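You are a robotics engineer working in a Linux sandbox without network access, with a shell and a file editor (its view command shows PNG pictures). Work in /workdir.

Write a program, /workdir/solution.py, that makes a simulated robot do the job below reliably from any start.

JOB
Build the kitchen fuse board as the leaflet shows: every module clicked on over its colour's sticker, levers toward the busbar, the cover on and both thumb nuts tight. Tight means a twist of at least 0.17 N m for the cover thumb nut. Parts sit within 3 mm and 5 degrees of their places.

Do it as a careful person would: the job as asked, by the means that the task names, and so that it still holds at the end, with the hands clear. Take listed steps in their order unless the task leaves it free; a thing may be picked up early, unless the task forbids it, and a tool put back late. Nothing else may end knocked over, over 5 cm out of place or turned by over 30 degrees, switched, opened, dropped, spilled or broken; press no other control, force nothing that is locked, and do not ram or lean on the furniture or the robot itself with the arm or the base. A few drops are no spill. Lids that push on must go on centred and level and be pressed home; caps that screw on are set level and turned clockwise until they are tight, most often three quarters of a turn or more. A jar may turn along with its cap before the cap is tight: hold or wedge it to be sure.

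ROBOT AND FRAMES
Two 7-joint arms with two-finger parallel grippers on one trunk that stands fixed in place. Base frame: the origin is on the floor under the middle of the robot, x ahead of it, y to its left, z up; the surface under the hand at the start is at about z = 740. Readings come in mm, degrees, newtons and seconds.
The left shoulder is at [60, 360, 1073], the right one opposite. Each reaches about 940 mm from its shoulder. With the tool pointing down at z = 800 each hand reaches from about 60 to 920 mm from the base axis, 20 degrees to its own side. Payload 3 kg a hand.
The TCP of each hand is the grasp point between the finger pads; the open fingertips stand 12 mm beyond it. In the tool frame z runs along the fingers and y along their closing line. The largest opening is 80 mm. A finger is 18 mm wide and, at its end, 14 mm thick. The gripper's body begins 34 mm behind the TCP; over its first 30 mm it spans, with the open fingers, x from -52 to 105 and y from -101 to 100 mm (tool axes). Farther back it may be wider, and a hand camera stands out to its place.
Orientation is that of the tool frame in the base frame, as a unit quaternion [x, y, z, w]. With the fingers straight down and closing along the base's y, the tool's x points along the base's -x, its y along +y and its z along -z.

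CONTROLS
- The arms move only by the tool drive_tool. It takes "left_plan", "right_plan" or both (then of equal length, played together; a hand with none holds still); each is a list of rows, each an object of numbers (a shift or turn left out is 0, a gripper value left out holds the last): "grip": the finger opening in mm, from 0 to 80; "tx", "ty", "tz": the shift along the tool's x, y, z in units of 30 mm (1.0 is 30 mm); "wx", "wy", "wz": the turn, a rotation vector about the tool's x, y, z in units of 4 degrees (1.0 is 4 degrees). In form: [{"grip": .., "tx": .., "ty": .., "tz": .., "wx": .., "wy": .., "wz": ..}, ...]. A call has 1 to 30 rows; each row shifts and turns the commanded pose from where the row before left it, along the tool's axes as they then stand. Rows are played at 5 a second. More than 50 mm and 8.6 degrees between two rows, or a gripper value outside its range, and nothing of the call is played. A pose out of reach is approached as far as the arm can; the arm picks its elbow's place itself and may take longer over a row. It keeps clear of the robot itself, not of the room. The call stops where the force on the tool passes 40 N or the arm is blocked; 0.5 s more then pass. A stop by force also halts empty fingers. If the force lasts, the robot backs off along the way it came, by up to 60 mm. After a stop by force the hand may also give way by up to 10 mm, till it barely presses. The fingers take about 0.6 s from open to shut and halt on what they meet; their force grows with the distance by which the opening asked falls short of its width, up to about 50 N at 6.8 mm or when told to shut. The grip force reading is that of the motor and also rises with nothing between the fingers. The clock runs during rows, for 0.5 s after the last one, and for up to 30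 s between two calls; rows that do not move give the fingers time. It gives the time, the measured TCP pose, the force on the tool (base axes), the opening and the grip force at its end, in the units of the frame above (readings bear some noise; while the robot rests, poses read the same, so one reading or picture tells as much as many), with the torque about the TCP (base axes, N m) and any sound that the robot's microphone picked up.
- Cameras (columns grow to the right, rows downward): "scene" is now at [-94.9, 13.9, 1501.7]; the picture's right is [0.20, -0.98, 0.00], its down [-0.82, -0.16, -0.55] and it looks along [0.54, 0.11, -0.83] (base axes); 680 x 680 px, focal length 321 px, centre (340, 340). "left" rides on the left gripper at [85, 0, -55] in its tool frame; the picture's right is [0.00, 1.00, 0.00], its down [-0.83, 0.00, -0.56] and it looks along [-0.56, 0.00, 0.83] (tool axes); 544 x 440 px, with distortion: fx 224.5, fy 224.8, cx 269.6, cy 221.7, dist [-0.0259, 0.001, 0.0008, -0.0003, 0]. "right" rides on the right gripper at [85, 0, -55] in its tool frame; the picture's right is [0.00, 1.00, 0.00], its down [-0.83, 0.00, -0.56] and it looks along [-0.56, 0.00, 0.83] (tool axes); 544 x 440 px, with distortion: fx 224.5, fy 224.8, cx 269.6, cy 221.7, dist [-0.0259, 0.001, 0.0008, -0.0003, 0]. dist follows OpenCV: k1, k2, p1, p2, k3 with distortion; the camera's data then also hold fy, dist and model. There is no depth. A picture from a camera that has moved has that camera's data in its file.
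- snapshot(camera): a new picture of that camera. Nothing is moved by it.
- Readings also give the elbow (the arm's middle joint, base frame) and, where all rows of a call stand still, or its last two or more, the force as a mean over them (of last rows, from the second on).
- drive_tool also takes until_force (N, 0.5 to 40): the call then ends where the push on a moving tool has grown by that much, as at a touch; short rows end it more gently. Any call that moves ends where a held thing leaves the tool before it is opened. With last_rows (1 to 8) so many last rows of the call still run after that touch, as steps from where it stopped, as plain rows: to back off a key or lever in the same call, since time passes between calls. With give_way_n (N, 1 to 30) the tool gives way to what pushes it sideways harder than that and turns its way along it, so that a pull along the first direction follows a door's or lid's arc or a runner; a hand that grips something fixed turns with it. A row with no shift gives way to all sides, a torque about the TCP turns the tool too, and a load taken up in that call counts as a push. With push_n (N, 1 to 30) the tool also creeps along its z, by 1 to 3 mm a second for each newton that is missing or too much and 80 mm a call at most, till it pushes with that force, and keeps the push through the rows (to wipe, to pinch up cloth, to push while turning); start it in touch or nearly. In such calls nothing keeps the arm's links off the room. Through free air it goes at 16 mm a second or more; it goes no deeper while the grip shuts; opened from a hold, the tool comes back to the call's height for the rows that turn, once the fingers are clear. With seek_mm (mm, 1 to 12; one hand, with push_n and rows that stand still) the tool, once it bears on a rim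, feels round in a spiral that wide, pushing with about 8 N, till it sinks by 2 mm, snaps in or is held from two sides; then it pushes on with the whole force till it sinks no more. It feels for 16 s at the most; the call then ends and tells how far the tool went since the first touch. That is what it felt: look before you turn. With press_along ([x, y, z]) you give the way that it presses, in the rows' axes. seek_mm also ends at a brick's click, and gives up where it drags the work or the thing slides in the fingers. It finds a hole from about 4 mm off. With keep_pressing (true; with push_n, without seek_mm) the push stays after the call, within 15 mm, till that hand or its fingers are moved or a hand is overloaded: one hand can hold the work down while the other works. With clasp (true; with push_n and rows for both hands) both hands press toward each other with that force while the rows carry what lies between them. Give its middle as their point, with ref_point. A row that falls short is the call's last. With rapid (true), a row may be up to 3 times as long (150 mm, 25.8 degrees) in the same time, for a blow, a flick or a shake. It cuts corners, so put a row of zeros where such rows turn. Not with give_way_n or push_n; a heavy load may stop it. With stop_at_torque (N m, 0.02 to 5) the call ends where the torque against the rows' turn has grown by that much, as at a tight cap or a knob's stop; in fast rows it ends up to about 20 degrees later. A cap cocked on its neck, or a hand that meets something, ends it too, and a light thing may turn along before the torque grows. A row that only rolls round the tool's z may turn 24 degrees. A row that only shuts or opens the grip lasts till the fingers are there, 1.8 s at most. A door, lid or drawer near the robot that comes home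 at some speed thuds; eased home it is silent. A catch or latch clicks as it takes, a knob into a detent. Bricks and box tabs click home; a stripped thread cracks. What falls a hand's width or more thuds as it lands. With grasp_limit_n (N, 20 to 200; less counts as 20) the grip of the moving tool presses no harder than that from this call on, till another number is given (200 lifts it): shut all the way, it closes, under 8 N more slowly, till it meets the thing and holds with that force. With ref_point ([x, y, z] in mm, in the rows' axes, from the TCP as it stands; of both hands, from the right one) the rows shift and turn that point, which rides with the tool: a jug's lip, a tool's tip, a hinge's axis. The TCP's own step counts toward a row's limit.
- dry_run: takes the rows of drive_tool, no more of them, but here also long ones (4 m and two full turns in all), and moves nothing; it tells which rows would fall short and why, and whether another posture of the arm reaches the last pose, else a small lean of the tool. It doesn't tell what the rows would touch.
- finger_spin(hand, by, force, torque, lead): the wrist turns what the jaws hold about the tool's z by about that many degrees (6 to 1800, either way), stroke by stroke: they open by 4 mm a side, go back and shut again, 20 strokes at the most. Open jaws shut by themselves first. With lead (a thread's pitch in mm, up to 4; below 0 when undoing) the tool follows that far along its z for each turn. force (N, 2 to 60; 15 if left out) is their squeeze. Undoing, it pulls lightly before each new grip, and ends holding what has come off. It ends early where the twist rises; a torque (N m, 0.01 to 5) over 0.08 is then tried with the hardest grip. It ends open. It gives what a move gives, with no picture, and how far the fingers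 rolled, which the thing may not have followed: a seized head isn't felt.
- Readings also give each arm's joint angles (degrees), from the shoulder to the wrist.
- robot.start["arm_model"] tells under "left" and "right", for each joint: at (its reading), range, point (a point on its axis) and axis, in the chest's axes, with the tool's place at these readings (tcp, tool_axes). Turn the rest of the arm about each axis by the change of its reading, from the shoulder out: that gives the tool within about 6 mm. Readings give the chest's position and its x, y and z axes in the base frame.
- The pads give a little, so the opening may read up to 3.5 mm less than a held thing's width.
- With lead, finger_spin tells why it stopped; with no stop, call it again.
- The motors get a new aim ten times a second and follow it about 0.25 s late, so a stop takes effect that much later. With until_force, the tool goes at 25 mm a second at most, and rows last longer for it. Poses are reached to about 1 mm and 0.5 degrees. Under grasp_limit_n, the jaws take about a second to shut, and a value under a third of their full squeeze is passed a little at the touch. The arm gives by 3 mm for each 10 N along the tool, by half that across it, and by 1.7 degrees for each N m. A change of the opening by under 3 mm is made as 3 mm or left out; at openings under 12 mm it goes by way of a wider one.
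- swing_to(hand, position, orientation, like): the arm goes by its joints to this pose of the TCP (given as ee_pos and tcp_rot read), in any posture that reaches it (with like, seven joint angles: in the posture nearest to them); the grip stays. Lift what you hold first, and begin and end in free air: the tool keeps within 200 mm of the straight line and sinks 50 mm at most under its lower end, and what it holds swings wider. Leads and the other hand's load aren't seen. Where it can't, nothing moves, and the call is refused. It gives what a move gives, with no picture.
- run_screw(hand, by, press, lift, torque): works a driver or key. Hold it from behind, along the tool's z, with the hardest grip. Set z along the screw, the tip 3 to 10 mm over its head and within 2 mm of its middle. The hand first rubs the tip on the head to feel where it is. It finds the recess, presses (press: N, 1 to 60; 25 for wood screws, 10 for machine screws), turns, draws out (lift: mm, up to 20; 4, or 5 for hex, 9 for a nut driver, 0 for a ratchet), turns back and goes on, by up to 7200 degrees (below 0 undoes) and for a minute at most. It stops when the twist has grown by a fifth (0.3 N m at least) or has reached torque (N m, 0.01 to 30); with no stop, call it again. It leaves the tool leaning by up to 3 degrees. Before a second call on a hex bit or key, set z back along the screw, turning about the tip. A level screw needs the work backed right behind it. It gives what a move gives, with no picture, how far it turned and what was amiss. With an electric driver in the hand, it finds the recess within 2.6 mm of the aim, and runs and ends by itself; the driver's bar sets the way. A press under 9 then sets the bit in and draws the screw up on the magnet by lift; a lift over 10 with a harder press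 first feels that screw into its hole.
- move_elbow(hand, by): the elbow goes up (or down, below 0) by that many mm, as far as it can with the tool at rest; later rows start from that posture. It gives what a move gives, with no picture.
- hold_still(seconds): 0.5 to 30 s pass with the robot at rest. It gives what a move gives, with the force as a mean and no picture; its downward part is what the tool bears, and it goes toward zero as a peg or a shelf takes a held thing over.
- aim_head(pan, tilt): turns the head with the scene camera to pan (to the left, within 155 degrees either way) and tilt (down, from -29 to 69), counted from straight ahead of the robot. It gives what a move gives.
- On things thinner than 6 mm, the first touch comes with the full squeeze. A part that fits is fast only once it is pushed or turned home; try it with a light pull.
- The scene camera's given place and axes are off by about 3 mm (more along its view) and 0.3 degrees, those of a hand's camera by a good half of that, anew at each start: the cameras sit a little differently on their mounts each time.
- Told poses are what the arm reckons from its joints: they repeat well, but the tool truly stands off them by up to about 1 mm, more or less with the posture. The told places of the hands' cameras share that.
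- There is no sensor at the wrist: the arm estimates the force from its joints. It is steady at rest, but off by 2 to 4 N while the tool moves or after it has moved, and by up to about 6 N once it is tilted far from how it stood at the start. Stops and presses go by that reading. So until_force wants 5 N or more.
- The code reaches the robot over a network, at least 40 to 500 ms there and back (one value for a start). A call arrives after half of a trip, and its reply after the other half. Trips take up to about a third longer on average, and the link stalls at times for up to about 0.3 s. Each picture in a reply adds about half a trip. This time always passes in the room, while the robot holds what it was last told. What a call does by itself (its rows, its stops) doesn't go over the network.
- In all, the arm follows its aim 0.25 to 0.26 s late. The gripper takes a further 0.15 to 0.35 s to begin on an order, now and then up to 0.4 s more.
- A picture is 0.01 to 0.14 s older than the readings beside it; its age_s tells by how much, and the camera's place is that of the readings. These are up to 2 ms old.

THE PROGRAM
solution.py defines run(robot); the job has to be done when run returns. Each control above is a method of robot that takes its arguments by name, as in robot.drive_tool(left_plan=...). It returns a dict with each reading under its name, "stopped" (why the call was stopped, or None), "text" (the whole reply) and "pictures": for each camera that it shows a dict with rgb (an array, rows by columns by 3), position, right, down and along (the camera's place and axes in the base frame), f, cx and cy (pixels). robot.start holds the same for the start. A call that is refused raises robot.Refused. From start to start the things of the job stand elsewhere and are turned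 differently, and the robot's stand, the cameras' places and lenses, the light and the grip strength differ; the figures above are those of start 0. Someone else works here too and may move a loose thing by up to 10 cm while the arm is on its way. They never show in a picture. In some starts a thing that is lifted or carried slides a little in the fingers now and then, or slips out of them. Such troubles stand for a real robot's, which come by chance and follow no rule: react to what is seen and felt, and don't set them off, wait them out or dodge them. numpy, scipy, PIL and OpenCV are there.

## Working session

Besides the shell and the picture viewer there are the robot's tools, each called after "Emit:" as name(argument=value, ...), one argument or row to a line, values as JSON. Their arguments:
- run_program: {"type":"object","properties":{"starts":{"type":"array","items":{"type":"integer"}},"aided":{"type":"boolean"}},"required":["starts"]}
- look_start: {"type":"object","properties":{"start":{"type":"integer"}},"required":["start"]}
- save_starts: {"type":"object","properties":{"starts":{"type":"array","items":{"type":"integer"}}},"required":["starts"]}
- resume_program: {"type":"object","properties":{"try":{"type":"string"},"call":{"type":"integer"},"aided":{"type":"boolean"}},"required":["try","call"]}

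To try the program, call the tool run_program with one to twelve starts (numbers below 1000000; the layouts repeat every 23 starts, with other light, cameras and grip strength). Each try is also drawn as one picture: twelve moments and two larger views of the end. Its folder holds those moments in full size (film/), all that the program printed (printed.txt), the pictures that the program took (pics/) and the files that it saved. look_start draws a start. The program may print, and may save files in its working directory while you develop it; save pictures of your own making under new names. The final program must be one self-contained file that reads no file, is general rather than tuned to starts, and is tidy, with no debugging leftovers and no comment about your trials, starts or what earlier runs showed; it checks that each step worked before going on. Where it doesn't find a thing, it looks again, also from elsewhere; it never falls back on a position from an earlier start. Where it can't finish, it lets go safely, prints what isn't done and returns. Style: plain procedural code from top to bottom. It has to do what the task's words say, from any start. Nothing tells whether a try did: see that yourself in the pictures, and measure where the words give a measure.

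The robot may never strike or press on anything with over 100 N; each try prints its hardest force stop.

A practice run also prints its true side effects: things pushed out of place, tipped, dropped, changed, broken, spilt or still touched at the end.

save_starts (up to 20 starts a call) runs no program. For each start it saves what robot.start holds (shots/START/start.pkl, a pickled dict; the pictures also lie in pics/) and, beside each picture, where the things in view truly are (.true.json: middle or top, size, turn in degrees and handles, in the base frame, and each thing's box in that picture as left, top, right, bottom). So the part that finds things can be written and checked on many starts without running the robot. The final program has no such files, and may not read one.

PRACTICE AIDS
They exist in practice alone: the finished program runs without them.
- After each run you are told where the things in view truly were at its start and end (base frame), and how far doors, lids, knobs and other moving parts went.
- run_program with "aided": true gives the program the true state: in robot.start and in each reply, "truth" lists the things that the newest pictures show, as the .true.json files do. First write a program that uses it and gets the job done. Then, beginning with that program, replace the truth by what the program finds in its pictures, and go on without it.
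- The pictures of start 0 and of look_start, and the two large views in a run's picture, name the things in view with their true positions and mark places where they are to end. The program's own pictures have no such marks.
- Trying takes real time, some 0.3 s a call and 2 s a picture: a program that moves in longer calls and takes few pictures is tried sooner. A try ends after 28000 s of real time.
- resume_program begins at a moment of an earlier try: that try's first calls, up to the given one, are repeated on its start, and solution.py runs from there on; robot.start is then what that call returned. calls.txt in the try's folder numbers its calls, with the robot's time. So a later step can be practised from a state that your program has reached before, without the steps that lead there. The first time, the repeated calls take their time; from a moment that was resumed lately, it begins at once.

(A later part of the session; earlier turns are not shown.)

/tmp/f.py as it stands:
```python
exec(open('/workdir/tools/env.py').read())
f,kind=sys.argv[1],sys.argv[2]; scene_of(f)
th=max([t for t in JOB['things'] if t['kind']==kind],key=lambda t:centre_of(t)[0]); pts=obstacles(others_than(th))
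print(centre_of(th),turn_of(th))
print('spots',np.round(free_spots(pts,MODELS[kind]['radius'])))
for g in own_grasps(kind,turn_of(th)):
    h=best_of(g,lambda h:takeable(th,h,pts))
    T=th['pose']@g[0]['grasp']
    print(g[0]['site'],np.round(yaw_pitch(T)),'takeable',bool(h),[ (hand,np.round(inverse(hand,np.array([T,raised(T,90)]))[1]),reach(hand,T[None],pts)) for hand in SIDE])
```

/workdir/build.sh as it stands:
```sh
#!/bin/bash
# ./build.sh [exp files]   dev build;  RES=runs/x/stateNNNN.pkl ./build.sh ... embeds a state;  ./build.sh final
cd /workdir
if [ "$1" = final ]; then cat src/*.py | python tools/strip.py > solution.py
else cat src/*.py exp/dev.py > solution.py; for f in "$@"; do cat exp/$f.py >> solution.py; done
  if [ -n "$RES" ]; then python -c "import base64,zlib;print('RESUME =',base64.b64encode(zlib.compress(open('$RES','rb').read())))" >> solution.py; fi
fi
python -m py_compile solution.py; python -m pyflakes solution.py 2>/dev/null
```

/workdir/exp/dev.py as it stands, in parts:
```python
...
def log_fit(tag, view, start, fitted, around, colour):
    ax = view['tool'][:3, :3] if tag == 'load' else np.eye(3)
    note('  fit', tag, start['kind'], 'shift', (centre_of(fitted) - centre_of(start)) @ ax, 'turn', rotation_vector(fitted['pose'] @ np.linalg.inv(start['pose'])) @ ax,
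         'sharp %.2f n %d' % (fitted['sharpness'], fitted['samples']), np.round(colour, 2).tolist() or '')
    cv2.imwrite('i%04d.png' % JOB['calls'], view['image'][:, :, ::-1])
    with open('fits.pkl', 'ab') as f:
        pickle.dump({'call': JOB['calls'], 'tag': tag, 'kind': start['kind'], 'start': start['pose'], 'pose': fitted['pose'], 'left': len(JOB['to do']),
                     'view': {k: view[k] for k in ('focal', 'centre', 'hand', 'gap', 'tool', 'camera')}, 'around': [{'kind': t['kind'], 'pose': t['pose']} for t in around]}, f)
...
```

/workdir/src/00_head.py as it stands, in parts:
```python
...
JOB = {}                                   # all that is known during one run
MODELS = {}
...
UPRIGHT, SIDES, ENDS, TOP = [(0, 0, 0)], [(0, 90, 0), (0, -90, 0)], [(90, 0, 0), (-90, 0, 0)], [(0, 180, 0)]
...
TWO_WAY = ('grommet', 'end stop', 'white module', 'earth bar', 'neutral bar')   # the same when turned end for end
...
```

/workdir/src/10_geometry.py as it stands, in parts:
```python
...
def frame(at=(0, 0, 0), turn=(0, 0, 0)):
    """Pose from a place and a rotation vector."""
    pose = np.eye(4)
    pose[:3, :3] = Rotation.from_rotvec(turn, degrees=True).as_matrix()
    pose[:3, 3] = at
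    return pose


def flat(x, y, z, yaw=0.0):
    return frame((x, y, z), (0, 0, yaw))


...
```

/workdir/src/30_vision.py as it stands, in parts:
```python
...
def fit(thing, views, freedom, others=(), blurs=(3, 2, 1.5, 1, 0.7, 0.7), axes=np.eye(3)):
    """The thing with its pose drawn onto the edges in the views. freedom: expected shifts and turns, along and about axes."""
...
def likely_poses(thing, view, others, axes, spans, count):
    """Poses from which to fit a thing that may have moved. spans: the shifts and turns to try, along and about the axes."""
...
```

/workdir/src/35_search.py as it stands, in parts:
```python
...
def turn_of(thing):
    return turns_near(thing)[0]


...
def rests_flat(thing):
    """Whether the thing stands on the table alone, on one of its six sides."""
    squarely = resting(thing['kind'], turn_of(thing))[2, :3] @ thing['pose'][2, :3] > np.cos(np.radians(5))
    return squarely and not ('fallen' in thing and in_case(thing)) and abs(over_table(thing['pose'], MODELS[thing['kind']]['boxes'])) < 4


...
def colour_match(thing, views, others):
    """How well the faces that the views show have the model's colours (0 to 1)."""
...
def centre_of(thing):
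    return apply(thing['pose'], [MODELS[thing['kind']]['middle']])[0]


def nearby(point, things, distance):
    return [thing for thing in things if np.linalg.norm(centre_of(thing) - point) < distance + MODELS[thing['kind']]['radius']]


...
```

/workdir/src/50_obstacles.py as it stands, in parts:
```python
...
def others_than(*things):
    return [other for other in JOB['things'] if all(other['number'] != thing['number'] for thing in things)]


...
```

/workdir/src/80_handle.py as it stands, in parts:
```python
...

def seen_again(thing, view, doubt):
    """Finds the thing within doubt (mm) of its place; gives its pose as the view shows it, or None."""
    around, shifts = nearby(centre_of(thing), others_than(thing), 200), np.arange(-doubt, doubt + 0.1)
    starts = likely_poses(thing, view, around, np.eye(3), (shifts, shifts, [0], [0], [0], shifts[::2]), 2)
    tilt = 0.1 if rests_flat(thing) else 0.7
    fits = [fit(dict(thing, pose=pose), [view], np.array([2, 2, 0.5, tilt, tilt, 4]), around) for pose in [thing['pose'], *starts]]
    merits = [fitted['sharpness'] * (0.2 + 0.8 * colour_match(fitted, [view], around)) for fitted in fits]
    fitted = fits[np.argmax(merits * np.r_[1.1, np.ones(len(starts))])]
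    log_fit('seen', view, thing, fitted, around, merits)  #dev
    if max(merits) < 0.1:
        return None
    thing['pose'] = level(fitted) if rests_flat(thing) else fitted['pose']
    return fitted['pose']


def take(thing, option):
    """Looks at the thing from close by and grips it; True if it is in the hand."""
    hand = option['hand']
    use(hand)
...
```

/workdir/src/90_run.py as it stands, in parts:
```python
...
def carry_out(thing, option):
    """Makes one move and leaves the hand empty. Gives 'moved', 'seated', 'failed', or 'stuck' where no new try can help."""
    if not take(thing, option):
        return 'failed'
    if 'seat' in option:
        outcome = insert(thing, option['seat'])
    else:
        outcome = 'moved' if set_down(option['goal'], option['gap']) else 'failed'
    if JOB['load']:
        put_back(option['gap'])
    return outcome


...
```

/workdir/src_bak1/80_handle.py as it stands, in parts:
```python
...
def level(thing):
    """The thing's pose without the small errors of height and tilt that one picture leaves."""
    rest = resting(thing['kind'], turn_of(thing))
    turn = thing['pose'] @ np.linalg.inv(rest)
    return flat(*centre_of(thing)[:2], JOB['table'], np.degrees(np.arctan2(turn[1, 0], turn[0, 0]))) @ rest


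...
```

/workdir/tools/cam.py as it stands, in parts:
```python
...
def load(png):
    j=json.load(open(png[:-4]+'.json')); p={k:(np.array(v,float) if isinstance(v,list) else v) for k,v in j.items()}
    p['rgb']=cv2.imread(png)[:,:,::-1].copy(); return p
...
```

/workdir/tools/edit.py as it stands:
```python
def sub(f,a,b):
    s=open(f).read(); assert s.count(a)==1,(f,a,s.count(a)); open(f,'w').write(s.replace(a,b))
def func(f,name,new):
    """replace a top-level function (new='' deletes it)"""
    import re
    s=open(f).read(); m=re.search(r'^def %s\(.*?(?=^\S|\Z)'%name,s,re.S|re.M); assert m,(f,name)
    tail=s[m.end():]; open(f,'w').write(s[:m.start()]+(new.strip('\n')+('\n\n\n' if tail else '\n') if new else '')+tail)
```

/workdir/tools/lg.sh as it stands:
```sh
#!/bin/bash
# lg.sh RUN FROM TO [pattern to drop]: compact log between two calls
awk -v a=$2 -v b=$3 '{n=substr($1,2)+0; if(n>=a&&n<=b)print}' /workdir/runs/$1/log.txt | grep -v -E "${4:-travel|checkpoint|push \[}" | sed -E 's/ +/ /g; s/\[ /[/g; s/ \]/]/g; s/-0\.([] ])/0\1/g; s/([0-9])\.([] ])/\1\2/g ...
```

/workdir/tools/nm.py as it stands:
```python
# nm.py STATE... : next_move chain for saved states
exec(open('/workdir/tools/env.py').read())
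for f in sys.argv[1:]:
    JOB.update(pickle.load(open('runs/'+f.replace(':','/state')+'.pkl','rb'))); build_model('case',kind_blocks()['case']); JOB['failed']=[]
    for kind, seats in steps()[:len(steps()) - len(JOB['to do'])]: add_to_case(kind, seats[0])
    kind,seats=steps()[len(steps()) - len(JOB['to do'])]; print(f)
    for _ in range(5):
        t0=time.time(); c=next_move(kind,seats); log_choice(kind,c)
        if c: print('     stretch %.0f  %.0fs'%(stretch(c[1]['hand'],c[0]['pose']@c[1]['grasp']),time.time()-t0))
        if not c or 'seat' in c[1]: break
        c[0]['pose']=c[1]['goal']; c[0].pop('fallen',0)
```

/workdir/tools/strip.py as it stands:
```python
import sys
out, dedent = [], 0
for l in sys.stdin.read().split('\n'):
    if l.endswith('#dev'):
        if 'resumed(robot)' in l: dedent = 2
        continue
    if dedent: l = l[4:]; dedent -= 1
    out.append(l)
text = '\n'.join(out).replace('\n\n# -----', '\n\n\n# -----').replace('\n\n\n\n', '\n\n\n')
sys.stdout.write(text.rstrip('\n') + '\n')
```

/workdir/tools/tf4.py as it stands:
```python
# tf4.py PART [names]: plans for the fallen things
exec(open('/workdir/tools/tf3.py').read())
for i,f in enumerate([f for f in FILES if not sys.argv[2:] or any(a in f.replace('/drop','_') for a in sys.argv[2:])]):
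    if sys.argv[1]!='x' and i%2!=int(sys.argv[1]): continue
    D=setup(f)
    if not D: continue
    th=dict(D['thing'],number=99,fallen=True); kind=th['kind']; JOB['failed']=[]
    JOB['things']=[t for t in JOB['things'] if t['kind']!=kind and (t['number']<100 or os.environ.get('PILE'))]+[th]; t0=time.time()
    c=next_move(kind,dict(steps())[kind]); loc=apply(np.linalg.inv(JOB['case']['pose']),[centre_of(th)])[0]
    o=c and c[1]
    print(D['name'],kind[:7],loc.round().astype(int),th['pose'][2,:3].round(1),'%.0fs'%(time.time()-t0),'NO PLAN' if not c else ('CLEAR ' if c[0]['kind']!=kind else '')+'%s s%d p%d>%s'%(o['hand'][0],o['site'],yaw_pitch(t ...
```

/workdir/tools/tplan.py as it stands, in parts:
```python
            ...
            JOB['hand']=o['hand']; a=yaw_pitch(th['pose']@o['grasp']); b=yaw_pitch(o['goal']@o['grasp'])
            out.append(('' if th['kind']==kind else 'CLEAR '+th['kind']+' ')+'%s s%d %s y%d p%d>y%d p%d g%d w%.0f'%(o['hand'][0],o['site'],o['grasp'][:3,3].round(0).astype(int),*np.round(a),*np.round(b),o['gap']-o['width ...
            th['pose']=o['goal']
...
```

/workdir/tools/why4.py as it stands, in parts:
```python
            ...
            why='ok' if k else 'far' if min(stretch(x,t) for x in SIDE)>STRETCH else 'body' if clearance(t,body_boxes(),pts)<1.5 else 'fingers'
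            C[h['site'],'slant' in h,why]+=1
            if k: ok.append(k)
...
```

```bash
cd /workdir && export OMP_NUM_THREADS=1; cat tools/env.py; cat tools/sv.py; W=420 tools/lg.sh 038_start45 590 680 | head -40
```

```text
import glob,pickle,json,time,sys
import os; os.environ['OFFLINE']='1'
exec(''.join(open(f).read() for f in sorted(glob.glob('/workdir/src/*.py'))+['/workdir/exp/dev.py']))
np.set_printoptions(precision=2, suppress=True, linewidth=200)
for _k,_b in kind_blocks().items(): build_model(_k,_b)
M0=frame(CAMERA_AT,(0,CAMERA_LEAN,0))@frame(turn=(0,0,90)); JOB['mounts']={h:M0 for h in SIDE}
def tile(ims,cols):
    H=max(i.shape[0] for i in ims);W=max(i.shape[1] for i in ims)
    M=np.zeros(((len(ims)+cols-1)//cols*H,cols*W,3),np.uint8)
    for k,i in enumerate(ims): M[k//cols*H:k//cols*H+i.shape[0],k%cols*W:k%cols*W+i.shape[1]]=i
    return M
def save(f,im): cv2.imwrite(f,np.ascontiguousarray(im[:,:,::-1]))
def draw(view,things,others=(),size=None,scale=2,gamma=.7,pad=10):
    U=[]
    for t in things:
        P=apply(t['pose'],MODELS[t['kind']]['edges']); U.append(project(view,P[in_sight(view,P,[*things,*others])])[0])
    uv=np.concatenate(U) if U else np.zeros((0,2))
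    if size and len(uv): lo=uv.min(0)-pad; hi=uv.max(0)+pad; s=size/(hi-lo).max()
    else: lo=np.zeros(2); hi=np.array([544,390.]); s=size/544 if size else scale
    im=cv2.warpAffine((255*(view['image']/255)**gamma).astype(np.uint8),np.array([[s,0,-s*lo[0]],[0,s,-s*lo[1]]]),tuple(((hi-lo)*s).astype(int)),flags=cv2.INTER_CUBIC)
    for k,u in enumerate(U):
        for q in (u-lo)*s: cv2.circle(im,(int(q[0]*16),int(q[1]*16)),10,((255,0,0),(0,255,255),(255,0,255))[k%3],-1,cv2.LINE_AA,4)
    return im
def survey_views(folder):
    P=pickle.load(open(folder+'/survey.pkl','rb'))
    JOB['mounts']={h:M0 for h in SIDE}
    mk=lambda p:make_view(p,p['hand'],p['tcp'],p['gap'])
    C={h:np.array([calibrate(mk(p)) for p in P if p['hand']==h]) for h in SIDE}
    JOB['mounts']={h:frame(np.median(C[h],0))@M0 for h in SIDE}
    return [mk(p) for p in P],C
def truth(s):
    T={}
    for c in ['scene','left','right']:
        for t in json.load(open(f'/workdir/shots/{s%23}/pics/000_{c}.true.json'))['things']: T[(t['name'],tuple(t['centre']))]=t
    return list(T.values())
KIND={'fuse board case':'case','fuse board cover':'cover','cable entry grommet':'grommet','yellow busbar':'busbar','red isolator':'red module','yellow safety trip':'yellow module','black hob breaker':'dark module','purple oven breaker':'purple module','blue worktop breaker':'blue module','orange washer breaker':'orange module','pink fridge breaker':'pink module','green lighting breaker':'green module','blanking module':'white module','rail end stop':'end stop'}
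def true_things(s,V):
    out=[]
    for t in truth(s):
        k=KIND.get(t['name'])
        if not k: continue
        m=MODELS[k]['middle']; c=[]
        for tilt in ((90,-90) if t['tilt']>45 else (0,)):
          for dy in ((0,90,180,270) if tilt else (0,)):
            th=dict(kind=k,pose=flat(*t['centre'][:2],740.3+(m[2] if not tilt else t['size'][0]/2),t['yaw']+dy)@frame(turn=(0,tilt,0))@frame(-m))
            c.append(fit(th,V,np.array([3,3,.5,.1,.1,3.])))
        out.append(max(c,key=lambda r:r['sharpness']))
    return out
JOB["table"]=740.0; JOB["tints"]={}; JOB["failed"]=[]; JOB["leeway"]=0; JOB["things"]=[]
PAL=np.array([[60,110,50],[255,255,255],[128,128,128],[0,130,130],[255,0,0],[255,220,0],[255,128,0],[255,130,200],[140,0,200],[0,90,255],[0,255,0]])
def paint(m): return (PAL[m.argmax(-1)]*(m.max(-1,keepdims=True)/255)).astype(np.uint8)
WANT=[('case',1),('cover',1),('busbar',1),('earth bar',1),('neutral bar',1)]+[(c+' module',1) for c in ('red','yellow','purple','blue','orange','pink','green','dark','white')]+[('end stop',2),('nut',2),('grommet',3)]
def against(s,t):
    c=[(np.linalg.norm(centre_of(t)[:2]-u['centre'][:2]),u) for u in truth(s) if KIND.get(u['name'])==t['kind']]
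    if not c: return 'n/a'
    d,u=min(c,key=lambda a:a[0]); yaw=np.degrees(np.arctan2(t['pose'][1,0],t['pose'][0,0]))
    return 'err %.1f'%d+(' yaw %.1f'%wrap(yaw-u['yaw']) if u['tilt']<45 else ' lying' if abs(t['pose'][2,2])<.5 else ' NOT LYING')
_d=pickle.load(open('/workdir/shots/0/start.pkl','rb')); JOB['arms']=_d['arm_model']; JOB['chest']=frame(_d['chest position']); JOB['hand']='left'
def scene_of(f):
    s=int(f.split('start')[1]); c=f'/workdir/view/scene{s}.pkl'
    import os
    if not os.path.exists(c):
        V,C=survey_views(f)
        for h in SIDE: balance(h,V)
        vol=colour_volume(V,*AREA); out=table_outline(vol)
        JOB['over table']=out; JOB['things']=[]; found=search(vol,V,[k for k,n in WANT for _ in range(n)],[])
        for i,t in enumerate(found): t['number']=i
        pickle.dump({'things':found,'over table':out,'strangers':strangers(V,found,out)},open(c,'wb'))
    JOB.update(pickle.load(open(c,'rb'))); JOB['case']=[t for t in JOB['things'] if t['kind']=='case'][0]
def map_picture(extra=()):
    im=np.zeros((*JOB['over table'].shape,3),np.uint8); im[JOB['over table']>0]=(0,60,0)
    for P,col in ((JOB['strangers'],(1,.3,.3)),(np.concatenate([top_points(t) for t in JOB['things']]),(1,1,3))):
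        P=P[np.argsort(P[:,2])]; c=np.round((P[:,:2]-AREA[0])/CELL).astype(int); ok=((c>=0)&(c<np.array(im.shape[1::-1])-1)).all(1)
        for dx in (0,1):
            for dy in (0,1): im[c[ok,1]+dy*(col[2]<1),c[ok,0]+dx*(col[2]<1)]=np.clip((50+(P[ok,2:]-740)*.7)*col,0,255)
    for x,y in extra: cv2.circle(im,(int((x-AREA[0][0])/CELL),int((y-AREA[0][1])/CELL)),3,(255,255,0),-1)
    return im[::-1].copy()
def records(folder):
    """logged fits of a run, each with its picture"""
    import re
    R=[]
    with open(folder+'/fits.pkl','rb') as f:
        while True:
            try: R.append(pickle.load(f))
            except EOFError: break
    if os.path.exists(folder+'/i%04d.png'%R[0]['call']):
        for r in R: r['view']['image']=np.ascontiguousarray(cv2.imread(folder+'/i%04d.png'%r['call'])[:,:,::-1])
        return R
    pics=[]
    for p in sorted(glob.glob(folder+'/pics/*.json')):
        j=json.load(open(p))
        if 'scene' not in p: pics.append((p,j))
    for r in R:
        p,j=min(pics,key=lambda a:np.linalg.norm(np.array(a[1]['position'])-r['view']['camera'][:3,3])+100*np.linalg.norm(np.array(a[1]['along'])-r['view']['camera'][:3,2]))
        j=dict(j,rgb=cv2.imread(p[:-5]+'.png')[:,:,::-1]); r['view']['image']=make_view(j,'left',[0,0,0],0)['image']; r['pic']=p
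    return R
def closeups(folder,kind):
    D=pickle.load(open(folder+'/close.pkl','rb')); out=[]
    for s in D['shots']:
        if s['thing']['kind']==kind:
            s['view']['image']=cv2.imdecode(s['view']['image'],1); s['others']=[t for t in D['things'] if t['number']!=s['thing']['number']]; s['run']=folder; out.append(s)
    return out
def tool_at(pose,hold): return pose@hold['grasp']
# sv.py RUN:CALL:kind ... : close views of a saved survey with the found things of that kind drawn
exec(open('/workdir/tools/drops.py').read())
def load_survey(run,call):
    S=pickle.load(open('/workdir/runs/%s/survey%04d.pkl'%(run,call),'rb'))
    st=sorted(glob.glob('/workdir/runs/%s/state*.pkl'%run)); before=[f for f in st if int(f[-8:-4])<call][-1]; after=[f for f in st if int(f[-8:-4])>=call][0]
    B=pickle.load(open(before,'rb')); JOB.update(B); JOB['tints']=S['tints']; JOB['things']=S['things']; JOB['case']=[t for t in S['things'] if t['kind']=='case'][0]
    A=pickle.load(open(after,'rb')); JOB['strangers']=A['strangers']; JOB['over table']=A['over table']
    build_model('case',kind_blocks()['case']); gave=[]
    import re
    n=0
    for l in open('/workdir/runs/%s/log.txt'%run):
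        m=re.match(r'\[(\d+) ',l)
        if m and int(m.group(1))>call: break
        if 'GAVE UP' in l: gave.append(n)
        if '  seated' in l or 'GAVE UP' in l: pass
        if 'checkpoint' in l: 
            f='/workdir/runs/%s/state%04d.pkl'%(run,int(m.group(1))); n=20-len(pickle.load(open(f,'rb'))['to do'])
    for i,(k,seats) in enumerate(steps()[:20-S['left']]):
        if i not in gave: add_to_case(k,seats[0])
    JOB['to do']=steps()[20-S['left']:]
    for v in S['views']: v['image']=cv2.imdecode(v['image'],1)
    S['before']=B; return S
if sys.argv[0].endswith('sv.py'):
    ims=[]
    for a in sys.argv[1:]:
        run,call,kind=a.split(':'); S=load_survey('038_start'+run if len(run)==2 else run,int(call)); kind=JOB['to do'][0][0] if not kind else kind
        T=[t for t in S['things'] if t['kind'].startswith(kind)]; d=S['before']['doubted']
        th=min(T,key=lambda t:np.linalg.norm(centre_of(t)-centre_of(d))) if T and d else T[0] if T else d
        th=next((t for t in T if 'fallen' in t),th)
        print(a,th['kind'],centre_of(th).round(),'in case',apply(np.linalg.inv(JOB['case']['pose']),[centre_of(th)])[0].round(),th['pose'][2,:3].round(2),'merit %.2f'%th.get('merit',0),'fallen' in th,len(S['views']))
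        for v in best_views(S['views'],th,8)[::2]:
            im,P=crop(v,centre_of(th),270,max(150,2.4*MODELS[th['kind']]['radius'])); E_=apply(th['pose'],MODELS[th['kind']]['edges'])
            for q in P(E_[in_sight(v,E_,JOB['things'])])[::2]: cv2.circle(im,(int(q[0]),int(q[1])),1,(255,0,0),-1)
            ims.append(im)
    save('view/a.png',tile(ims,4))
[599] fallen red module [(array([316., -46., 759]), 0.45)] best 0.45
[599] survey: cover [585 -166] up 0.47; case [520 31] up 0.35; red module [316 -46] (0, -90, 0) 0.49; blue module [414 -118] (0, -90, 0) 0.45; yellow module [252 112] (0, -90, 0) 0.42; orange module [689 182] up 0.34; green module [713 25] up 0.33; purple module [900 -66] up 0.29; pink module [843 -82] up 0.28; white module [813 215] (0, 90, 0) 0.60; dark module [791 -55] up 0.34; end stop [788 124] up 0.29; end stop
[599] === red module [315.8 -45.7 758.3] left site 0 [13 0 67] y179 p50 > y180 p-40 slack 14 worth 23 to [592.5 287.5]
[605] fit seen red module shift [-0.1 -0.3 0.4] turn [0 -0.1 0] sharp 0.75 n 232 [0.65, 0.65, 0.65]
[607] fit seen red module shift [0.4 0.1 0.7] turn [0 -0.1 -0.1] sharp 0.53 n 245 [0.45, 0.44, 0.46]
[614] gripped 44.7 of 45.0 off [-0.5 -0.5 0.5]
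[618] fit load red module shift [-0.3 -0.2 -0.2] turn [0 -0.3 0] sharp 0.44 n 241 [0.44, 0.46, 0.41, 0.31]
[621] set down at 1.0 over table 52.6 44.3
[623] === red module [592.8 287.3 776.9] left site 0 [0 0 64.5] y0 p0 > y-175 p0 slack 14 worth 20 SEAT
[628] fit seen red module shift [0.1 -0.4 0.5] turn [0.1 0 -0.4] sharp 0.48 n 414 [0.3, 0.3, 0.3]
[630] fit seen red module shift [0 0 0.8] turn [0.1 0 0.1] sharp 0.45 n 422 [0.3, 0.3, 0.19]
[636] gripped 44.7 of 45.0 off [0.2 0.1 -0.2]
[640] fit load red module shift [0.4 0.1 -0.2] turn [-0.2 0.2 0] sharp 0.39 n 331 [0.39, 0.39, 0.38, 0.25]
[640] fit case case shift [-0.1 -0.2 0.3] turn [0 -0.3 -0.1] sharp 0.56 n 588 
[647] fit load red module shift [0 0 0] turn [-0.2 0.2 0] sharp 0.35 n 332 [0.35, 0.36, 0.29, 0.25]
[647] fit case case shift [-0.2 0.2 0.4] turn [-0.1 -0.2 0.1] sharp 0.49 n 628 
[653] ## lowered 0.0 off [0.2 -0.1 1.9] turn [-0.2 0.1 0.2] F [-1.2 0.9 -1.2] op 44.7
[659] ! ['heard: snap']
[660] ## pressed off [-0.3 0 0.1] turn [-0.1 0 0.2] F [-2 -1.1 -0.7] op 44.7
[663] fit case case shift [0.5 0 0.6] turn [0 -0.1 0] sharp 0.49 n 1078 
[663] fit after red module shift [-0.1 0.1 -0.2] turn [0.4 0.4 -0.5] sharp 0.38 n 422 
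[663] seated [0.3 -0.4 -0.2] [-0.4 -0.4 -0.5]
[663] === yellow module [251.9 111.9 757.3] right site 0 [16 0 59] y98 p0 > y180 p0 slack 14 worth 24 to [306.9 92.5]
[669] fit seen yellow module shift [-0.1 -0.1 0.9] turn [0 0 0.1] sharp 0.62 n 218 [0.55, 0.55, 0.55]
[671] fit seen yellow module shift [0.1 0.1 0.3] turn [0.1 0.1 -0.1] sharp 0.46 n 249 [0.38, 0.38, 0.35]
[678] gripped 44.7 of 45.0 off [0.2 0.2 0]
```

```bash
cd /workdir && export OMP_NUM_THREADS=1; sed -i 's/JOB\["leeway"\]=0;/JOB["leeway"]=0; JOB["pinches"]={};/' tools/env.py; cat > tools/twin.py <<'EOF'
exec(open('/workdir/tools/env.py').read())
for folder in sys.argv[1:]:
    S=pickle.load(open(sorted(glob.glob(folder+'/state*.pkl'))[0],'rb')); JOB['tints']=S['tints']; JOB['case']=S['case']
    out=[]
    with open(folder+'/fits.pkl','rb') as f:
        while True:
            try: r=pickle.load(f)
            except EOFError: break
            if r['tag']!='seen' or r['kind'] in TWO_WAY+('nut',): continue
            v=dict(r['view'],image=np.ascontiguousarray(cv2.imread(folder+'/i%04d.png'%r['call'])[:,:,::-1]))
            t={'kind':r['kind'],'pose':r['pose']}; m=[]
            mid=MODELS[r['kind']]['middle']*[1,0,1]
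            for pose in (r['pose'],r['pose']@frame(mid,(0,0,180))@frame(-mid)):
                g=fit(dict(t,pose=pose),[v],np.array([2,2,.5,.1,.1,4]),r['around']); m+=[g['sharpness'],colour_match(g,[v],r['around'])]
            out.append((folder[5:],r['call'],r['kind'],rests_flat(t),turn_of(t) in UPRIGHT,*m))
    pickle.dump(out,open('view/twin_%s.pkl'%folder[5:],'wb'))
EOF
(python tools/twin.py runs/038_start4[0-7] runs/035_start6[0-2] &  python tools/twin.py runs/038_start3[6-9] runs/035_start6[3-9]; wait); cat > /tmp/a.py <<'EOF'
import pickle,glob,numpy as np
R=[r for f in glob.glob('/workdir/view/twin_*.pkl') for r in pickle.load(open(f,'rb'))]
q=np.array([(r[7]*(.2+.8*r[8]))/(r[5]*(.2+.8*r[6])+1e-9) for r in R]); print(len(R),np.percentile(q,[5,25,50,75,95,99]).round(2))
for k in np.argsort(-q)[:30]: print(R[k][:5],np.round(R[k][5:],2),q[k].round(2))
EOF
python /tmp/a.py
```

```text
780 [0.46 0.51 0.57 0.63 0.86 1.04]
('038_start36', 436, 'busbar', np.True_, True) [0.07 0.01 0.13 0.09] 2.44
('038_start45', 630, 'red module', np.True_, True) [0.45 0.58 0.64 0.86] 1.9
('038_start45', 628, 'red module', np.True_, True) [0.49 0.53 0.66 0.83] 1.87
('038_start36', 640, 'busbar', np.True_, False) [0.68 0.59 0.82 0.77] 1.47
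('038_start36', 642, 'busbar', np.True_, False) [0.52 0.73 0.61 0.93] 1.39
('038_start42', 4387, 'cover', np.False_, True) [0.66 0.5  0.51 0.97] 1.26
('038_start45', 605, 'red module', np.True_, False) [0.76 0.83 0.79 0.99] 1.19
('038_start45', 607, 'red module', np.True_, False) [0.54 0.82 0.55 0.99] 1.18
('035_start65', 545, 'dark module', np.True_, False) [0.6  0.87 0.59 0.9 ] 1.01
('038_start41', 1166, 'green module', np.False_, False) [0.57 0.98 0.57 0.98] 1.0
('038_start41', 787, 'purple module', np.False_, False) [0.46 0.97 0.46 0.97] 1.0
('038_start41', 785, 'purple module', np.False_, False) [0.55 0.98 0.55 0.98] 1.0
('038_start41', 1168, 'green module', np.False_, False) [0.47 0.95 0.47 0.95] 1.0
('035_start67', 710, 'dark module', np.False_, False) [0.59 0.96 0.58 0.97] 0.99
('035_start61', 439, 'yellow module', np.True_, False) [0.6  0.93 0.59 0.93] 0.98
('038_start38', 1066, 'yellow module', np.True_, False) [0.55 0.89 0.53 0.9 ] 0.98
('035_start64', 448, 'red module', np.True_, False) [0.58 0.92 0.57 0.92] 0.98
('038_start42', 829, 'yellow module', np.True_, False) [0.72 0.99 0.69 0.99] 0.97
('038_start41', 493, 'red module', np.True_, False) [0.64 0.93 0.62 0.94] 0.97
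('038_start40', 998, 'pink module', np.True_, False) [0.7  0.96 0.68 0.97] 0.97
('038_start38', 1312, 'blue module', np.True_, False) [0.71 0.97 0.69 0.97] 0.97
('038_start45', 671, 'yellow module', np.True_, False) [0.47 0.78 0.45 0.78] 0.97
('038_start38', 1314, 'blue module', np.True_, False) [0.62 0.96 0.6  0.96] 0.97
('038_start42', 1958, 'pink module', np.False_, False) [0.62 0.98 0.59 0.98] 0.96
('035_start68', 481, 'yellow module', np.True_, False) [0.57 0.83 0.55 0.83] 0.96
('035_start65', 543, 'dark module', np.True_, False) [0.66 0.91 0.65 0.89] 0.96
('035_start64', 446, 'red module', np.True_, False) [0.64 0.84 0.61 0.83] 0.96
('038_start38', 1064, 'yellow module', np.True_, False) [0.64 0.81 0.61 0.81] 0.95
('035_start61', 437, 'yellow module', np.True_, False) [0.69 0.83 0.66 0.83] 0.94
('038_start45', 844, 'blue module', np.True_, False) [0.56 0.71 0.53 0.67] 0.91
```

```bash
cd /workdir && export OMP_NUM_THREADS=1; cat > /tmp/ed2.py <<'EOF'
exec(open('tools/edit.py').read())
func('src/80_handle.py','seen_again','''
def seen_again(thing, view, doubt):
    """Finds the thing within doubt (mm) of its place and notes its pose; gives that as the view shows it, or None if it is gone or turned round."""
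    around, shifts = nearby(centre_of(thing), others_than(thing), 200), np.arange(-doubt, doubt + 0.1)
    starts = likely_poses(thing, view, around, np.eye(3), (shifts, shifts, [0], [0], [0], shifts[::2]), 2)
    if not starts:
        return thing['pose']
    tilt, two_way = 0.1 if rests_flat(thing) else 0.7, thing['kind'] in (*TWO_WAY, 'nut')
    poses = [thing['pose'], *starts, starts[0] @ flat(0, 0, 0, 0 if two_way else 180)]
    fits = [fit(dict(thing, pose=pose), [view], np.array([2, 2, 0.5, tilt, tilt, 4]), around) for pose in poses]
    merits = [fitted['sharpness'] * (0.2 + 0.8 * colour_match(fitted, [view], around)) for fitted in fits]
    best = np.argmax(np.multiply(merits, (1.1, 1, 1, 0.8)))
    log_fit('seen', view, thing, fits[best], around, merits)  #dev
    if merits[best] < 0.1:
        return None
    thing['pose'] = level(fits[best]) if rests_flat(thing) else fits[best]['pose']
    return fits[best]['pose'] if best < 3 or two_way else None
''')
sub('src/90_run.py','''    if not take(thing, option):
        return 'failed'
''','''    expected = thing['pose']
    if not take(thing, option):
        return 'failed' if expected[:3, 0] @ thing['pose'][:3, 0] > 0 else 'moved'
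''')
sub('tools/why4.py',"C[h['site'],'slant' in h,why]","C[h['site'],why]")
EOF
python /tmp/ed2.py; ./build.sh; timeout 550 python tools/why4.py 42:394:busbar 47:271:busbar 2>&1 | cut -c1-300 & timeout 550 python tools/why4.py 36:257:grommet 42:1063:blue 2>&1 | cut -c1-300; wait
```

```text
== 42:394:busbar [ 327. -271.  744.] [-0.   -0.94  0.35] flat True (-90, 0, 0) over -0.2
[((1, 'body'), 59), ((1, 'ok'), 157)]
 reachable 28 [('l', 1, [-11.0, -8.0]), ('l', 1, [-11.0, 0.0]), ('l', 1, [169.0, -0.0]), ('l', 1, [-11.0, 8.0]), ('l', 1, [169.0, 8.0]), ('l', 1, [169.0, -8.0])]
[343 0s] ===  busbar PINCH w28.2 [ 327.13 -270.68  743.95] left site 9 [ 5.6 -7.2 16.2] y170 p0 > y-29 p0 slack 14 worth 18 to [ 317.08 -200.24]
18s
== 47:271:busbar [522. 153. 762.] [-0.02 -0.89 -0.45] flat False (-90, 0, 0) over 8.4
[]
 reachable 0 []
[217 0s] ===  busbar PINCH w28.4 [521.77 152.56 761.55] left site 9 [-14.3   0.6  14. ] y170 p-30 > y-87 p59 slack 14 worth 18 to [577.96 279.53]
3s
== 36:257:grommet [643. 132. 755.] [-0.85  0.   -0.52] flat False (0, 90, 0) over 3.8
[((1, 'body'), 368), ((1, 'far'), 40), ((1, 'fingers'), 309)]
 reachable 0 []
[203 0s] ===  grommet PINCH w28.0 [642.57 131.99 754.7 ] right site 9 [ -6.4 -16.1  10.6] y90 p-15 > y90 p-15 slack 14 worth 11 to [525.64 245.22]
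43s
== 42:1063:blue [506. -89. 768.] [ 0.98  0.14 -0.14] flat False (0, -90, 0) over 12.2
[((0, 'body'), 12)]
 reachable 0 []
[1007 0s] ===  blue module PINCH w52.4 [506.05 -89.26 767.82] left site 9 [13.6 31.6 21.7] y10 p0 > y-35 p-11 slack 14 worth 19 to [617.5  171.85]
9s
```

```bash
cd /workdir && export OMP_NUM_THREADS=1; cat > /tmp/ed3.py <<'EOF'
exec(open('tools/edit.py').read())
sub('src/80_handle.py','''    tilt, two_way = 0.1 if rests_flat(thing) else 0.7, thing['kind'] in (*TWO_WAY, 'nut')
    poses = [thing['pose'], *starts, starts[0] @ flat(0, 0, 0, 0 if two_way else 180)]
''','''    poses, tilt = [thing['pose'], *starts, starts[0] @ flat(0, 0, 0, 180)], 0.1 if rests_flat(thing) else 0.7
''')
sub('src/80_handle.py',"if best < 3 or two_way else None","if best < 3 else None")
EOF
python /tmp/ed3.py; ./build.sh; sed -i "s/o\['site'\]/o.get('site',9)/g" tools/tf4.py tools/tplan.py; cat tools/tplan.py; (timeout 560 python tools/nm.py 038_start36:1787 035_start60:0609 2>&1 | cut -c1-200) & (timeout 560 python tools/nm.py 035_start64:0855 036_start30:0949 2>&1 | cut -c1-200); wait
```

```text
exec(open('/workdir/tools/env.py').read())
for f in sys.argv[2:]:
    scene_of(f); T0=time.time(); s=f.split('start')[1]; total=0; low=[]
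    build_model('case',kind_blocks()['case'])
    for kind,seats in steps():
        out=[]; t0=time.time()
        for k in range(8):
            c=next_move(kind,seats)
            if not c: out.append('NO PLAN'); th=next((t for t in JOB['things'] if t['kind']==kind),None); break
            th,o=c; total+=1
            JOB['hand']=o['hand']; a=yaw_pitch(th['pose']@o['grasp']); b=yaw_pitch(o['goal']@o['grasp'])
            out.append(('' if th['kind']==kind else 'CLEAR '+th['kind']+' ')+'%s s%d %s y%d p%d>y%d p%d g%d w%.0f'%(o['hand'][0],o.get('site',9),o['grasp'][:3,3].round(0).astype(int),*np.round(a),*np.round(b),o['gap']-o['width'],o['worth'])+('' if 'seat' in o else ' @%d,%d'%tuple(o['goal'][:2,3])))
            th['pose']=o['goal']
            if 'seat' in o: break
        if th: JOB['things']=others_than(th)
        add_to_case(kind,seats[0])
        if sys.argv[1]=='v' or len(out)>3 or 'NO PLAN' in out: print(s,' %-13s %.1fs'%(kind,time.time()-t0),' | '.join(out))
        elif 'CLEAR' in ''.join(out): low.append(kind)
    print(s,'total',round(time.time()-T0),'moves',total,'clearing for',low)
038_start36:1787
[1787 0s] ===  purple module PINCH w48.0 [904.74 -33.58 778.41] right site 9 [ 7.9  3.6 66.6] y-170 p45 > y25 p45 slack 14 worth 9 to [ 282.5 -117.5]
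     stretch 713  21s
[1787 0s] ===  purple module  [ 282.5  -117.5   776.85] left site 0 [ 4.   0.  64.5] y0 p0 > y-180 p0 slack 14 worth 19 SEAT
     stretch 445  1s
035_start60:0609
[609 0s] ===  purple module PINCH w24.1 [901.86 -82.02 778.22] right site 9 [ 2.5 17.5 67.3] y30 p-45 > y-142 p-45 slack 14 worth 15 to [270.  -87.5]
     stretch 687  13s
[609 0s] ===  purple module  [270.   -87.5  776.85] left site 0 [ 4.  -0.  64.5] y150 p0 > y-85 p0 slack 14 worth 19 SEAT
     stretch 414  1s
035_start64:0855
[855 0s] ===  white module  [ 866.68 -117.16  750.25] right site 2 [-10.   1.  36.] y157 p38 > y30 p38 slack 14 worth 21 to [ 329.   -148.58]
     stretch 692  6s
[855 0s] ===  white module  [ 312.5 -120.   748.5] right site 0 [-10.   0.  65.] y120 p50 > y-150 p-40 slack 14 worth 22 to [ 312.5 -120. ]
     stretch 385  2s
[855 0s] ===  white module  [ 312.5 -120.   773. ] left site 0 [ 4.   0.  64.5] y-150 p0 > y-180 p0 slack 14 worth 19 SEAT
     stretch 459  2s
036_start30:0949
[949 0s] ===  end stop  [ 886.27 -112.21  758.92] right site 0 [ 0.   0.  33.5] y146 p58 > y0 p58 slack 14 worth 16 to [ 337.5 -102.5]
     stretch 714  15s
[949 0s] ===  end stop  [ 337.5 -102.5  759. ] left site 0 [ 6.   0.  33.5] y0 p0 > y-111 p0 slack 14 worth 16 SEAT
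     stretch 464  10s
```

```bash
cd /workdir && export OMP_NUM_THREADS=1; (timeout 560 python tools/tplan.py q runs/035_start6[0-3] 2>&1 | cut -c1-260) & (timeout 560 python tools/tplan.py q runs/035_start6[4-7] 2>&1 | cut -c1-260); wait
```

```text
64 total 184 moves 31 clearing for []
Traceback (most recent call last):
  File "/workdir/tools/tplan.py", line 3, in <module>
    scene_of(f); T0=time.time(); s=f.split('start')[1]; total=0; low=[]
    ~~~~~~~~^^^
  File "<string>", line 69, in scene_of
IndexError: list index out of range
60 total 261 moves 28 clearing for ['grommet']
Traceback (most recent call last):
  File "/workdir/tools/tplan.py", line 3, in <module>
    scene_of(f); T0=time.time(); s=f.split('start')[1]; total=0; low=[]
    ~~~~~~~~^^^
  File "<string>", line 69, in scene_of
IndexError: list index out of range
```

```bash
cd /workdir && cp -r src src_bak7 && ./build.sh && tail -3 solution.py | cut -c1-100 && grep -c "SALT" solution.py
```

```text
(no output)
```

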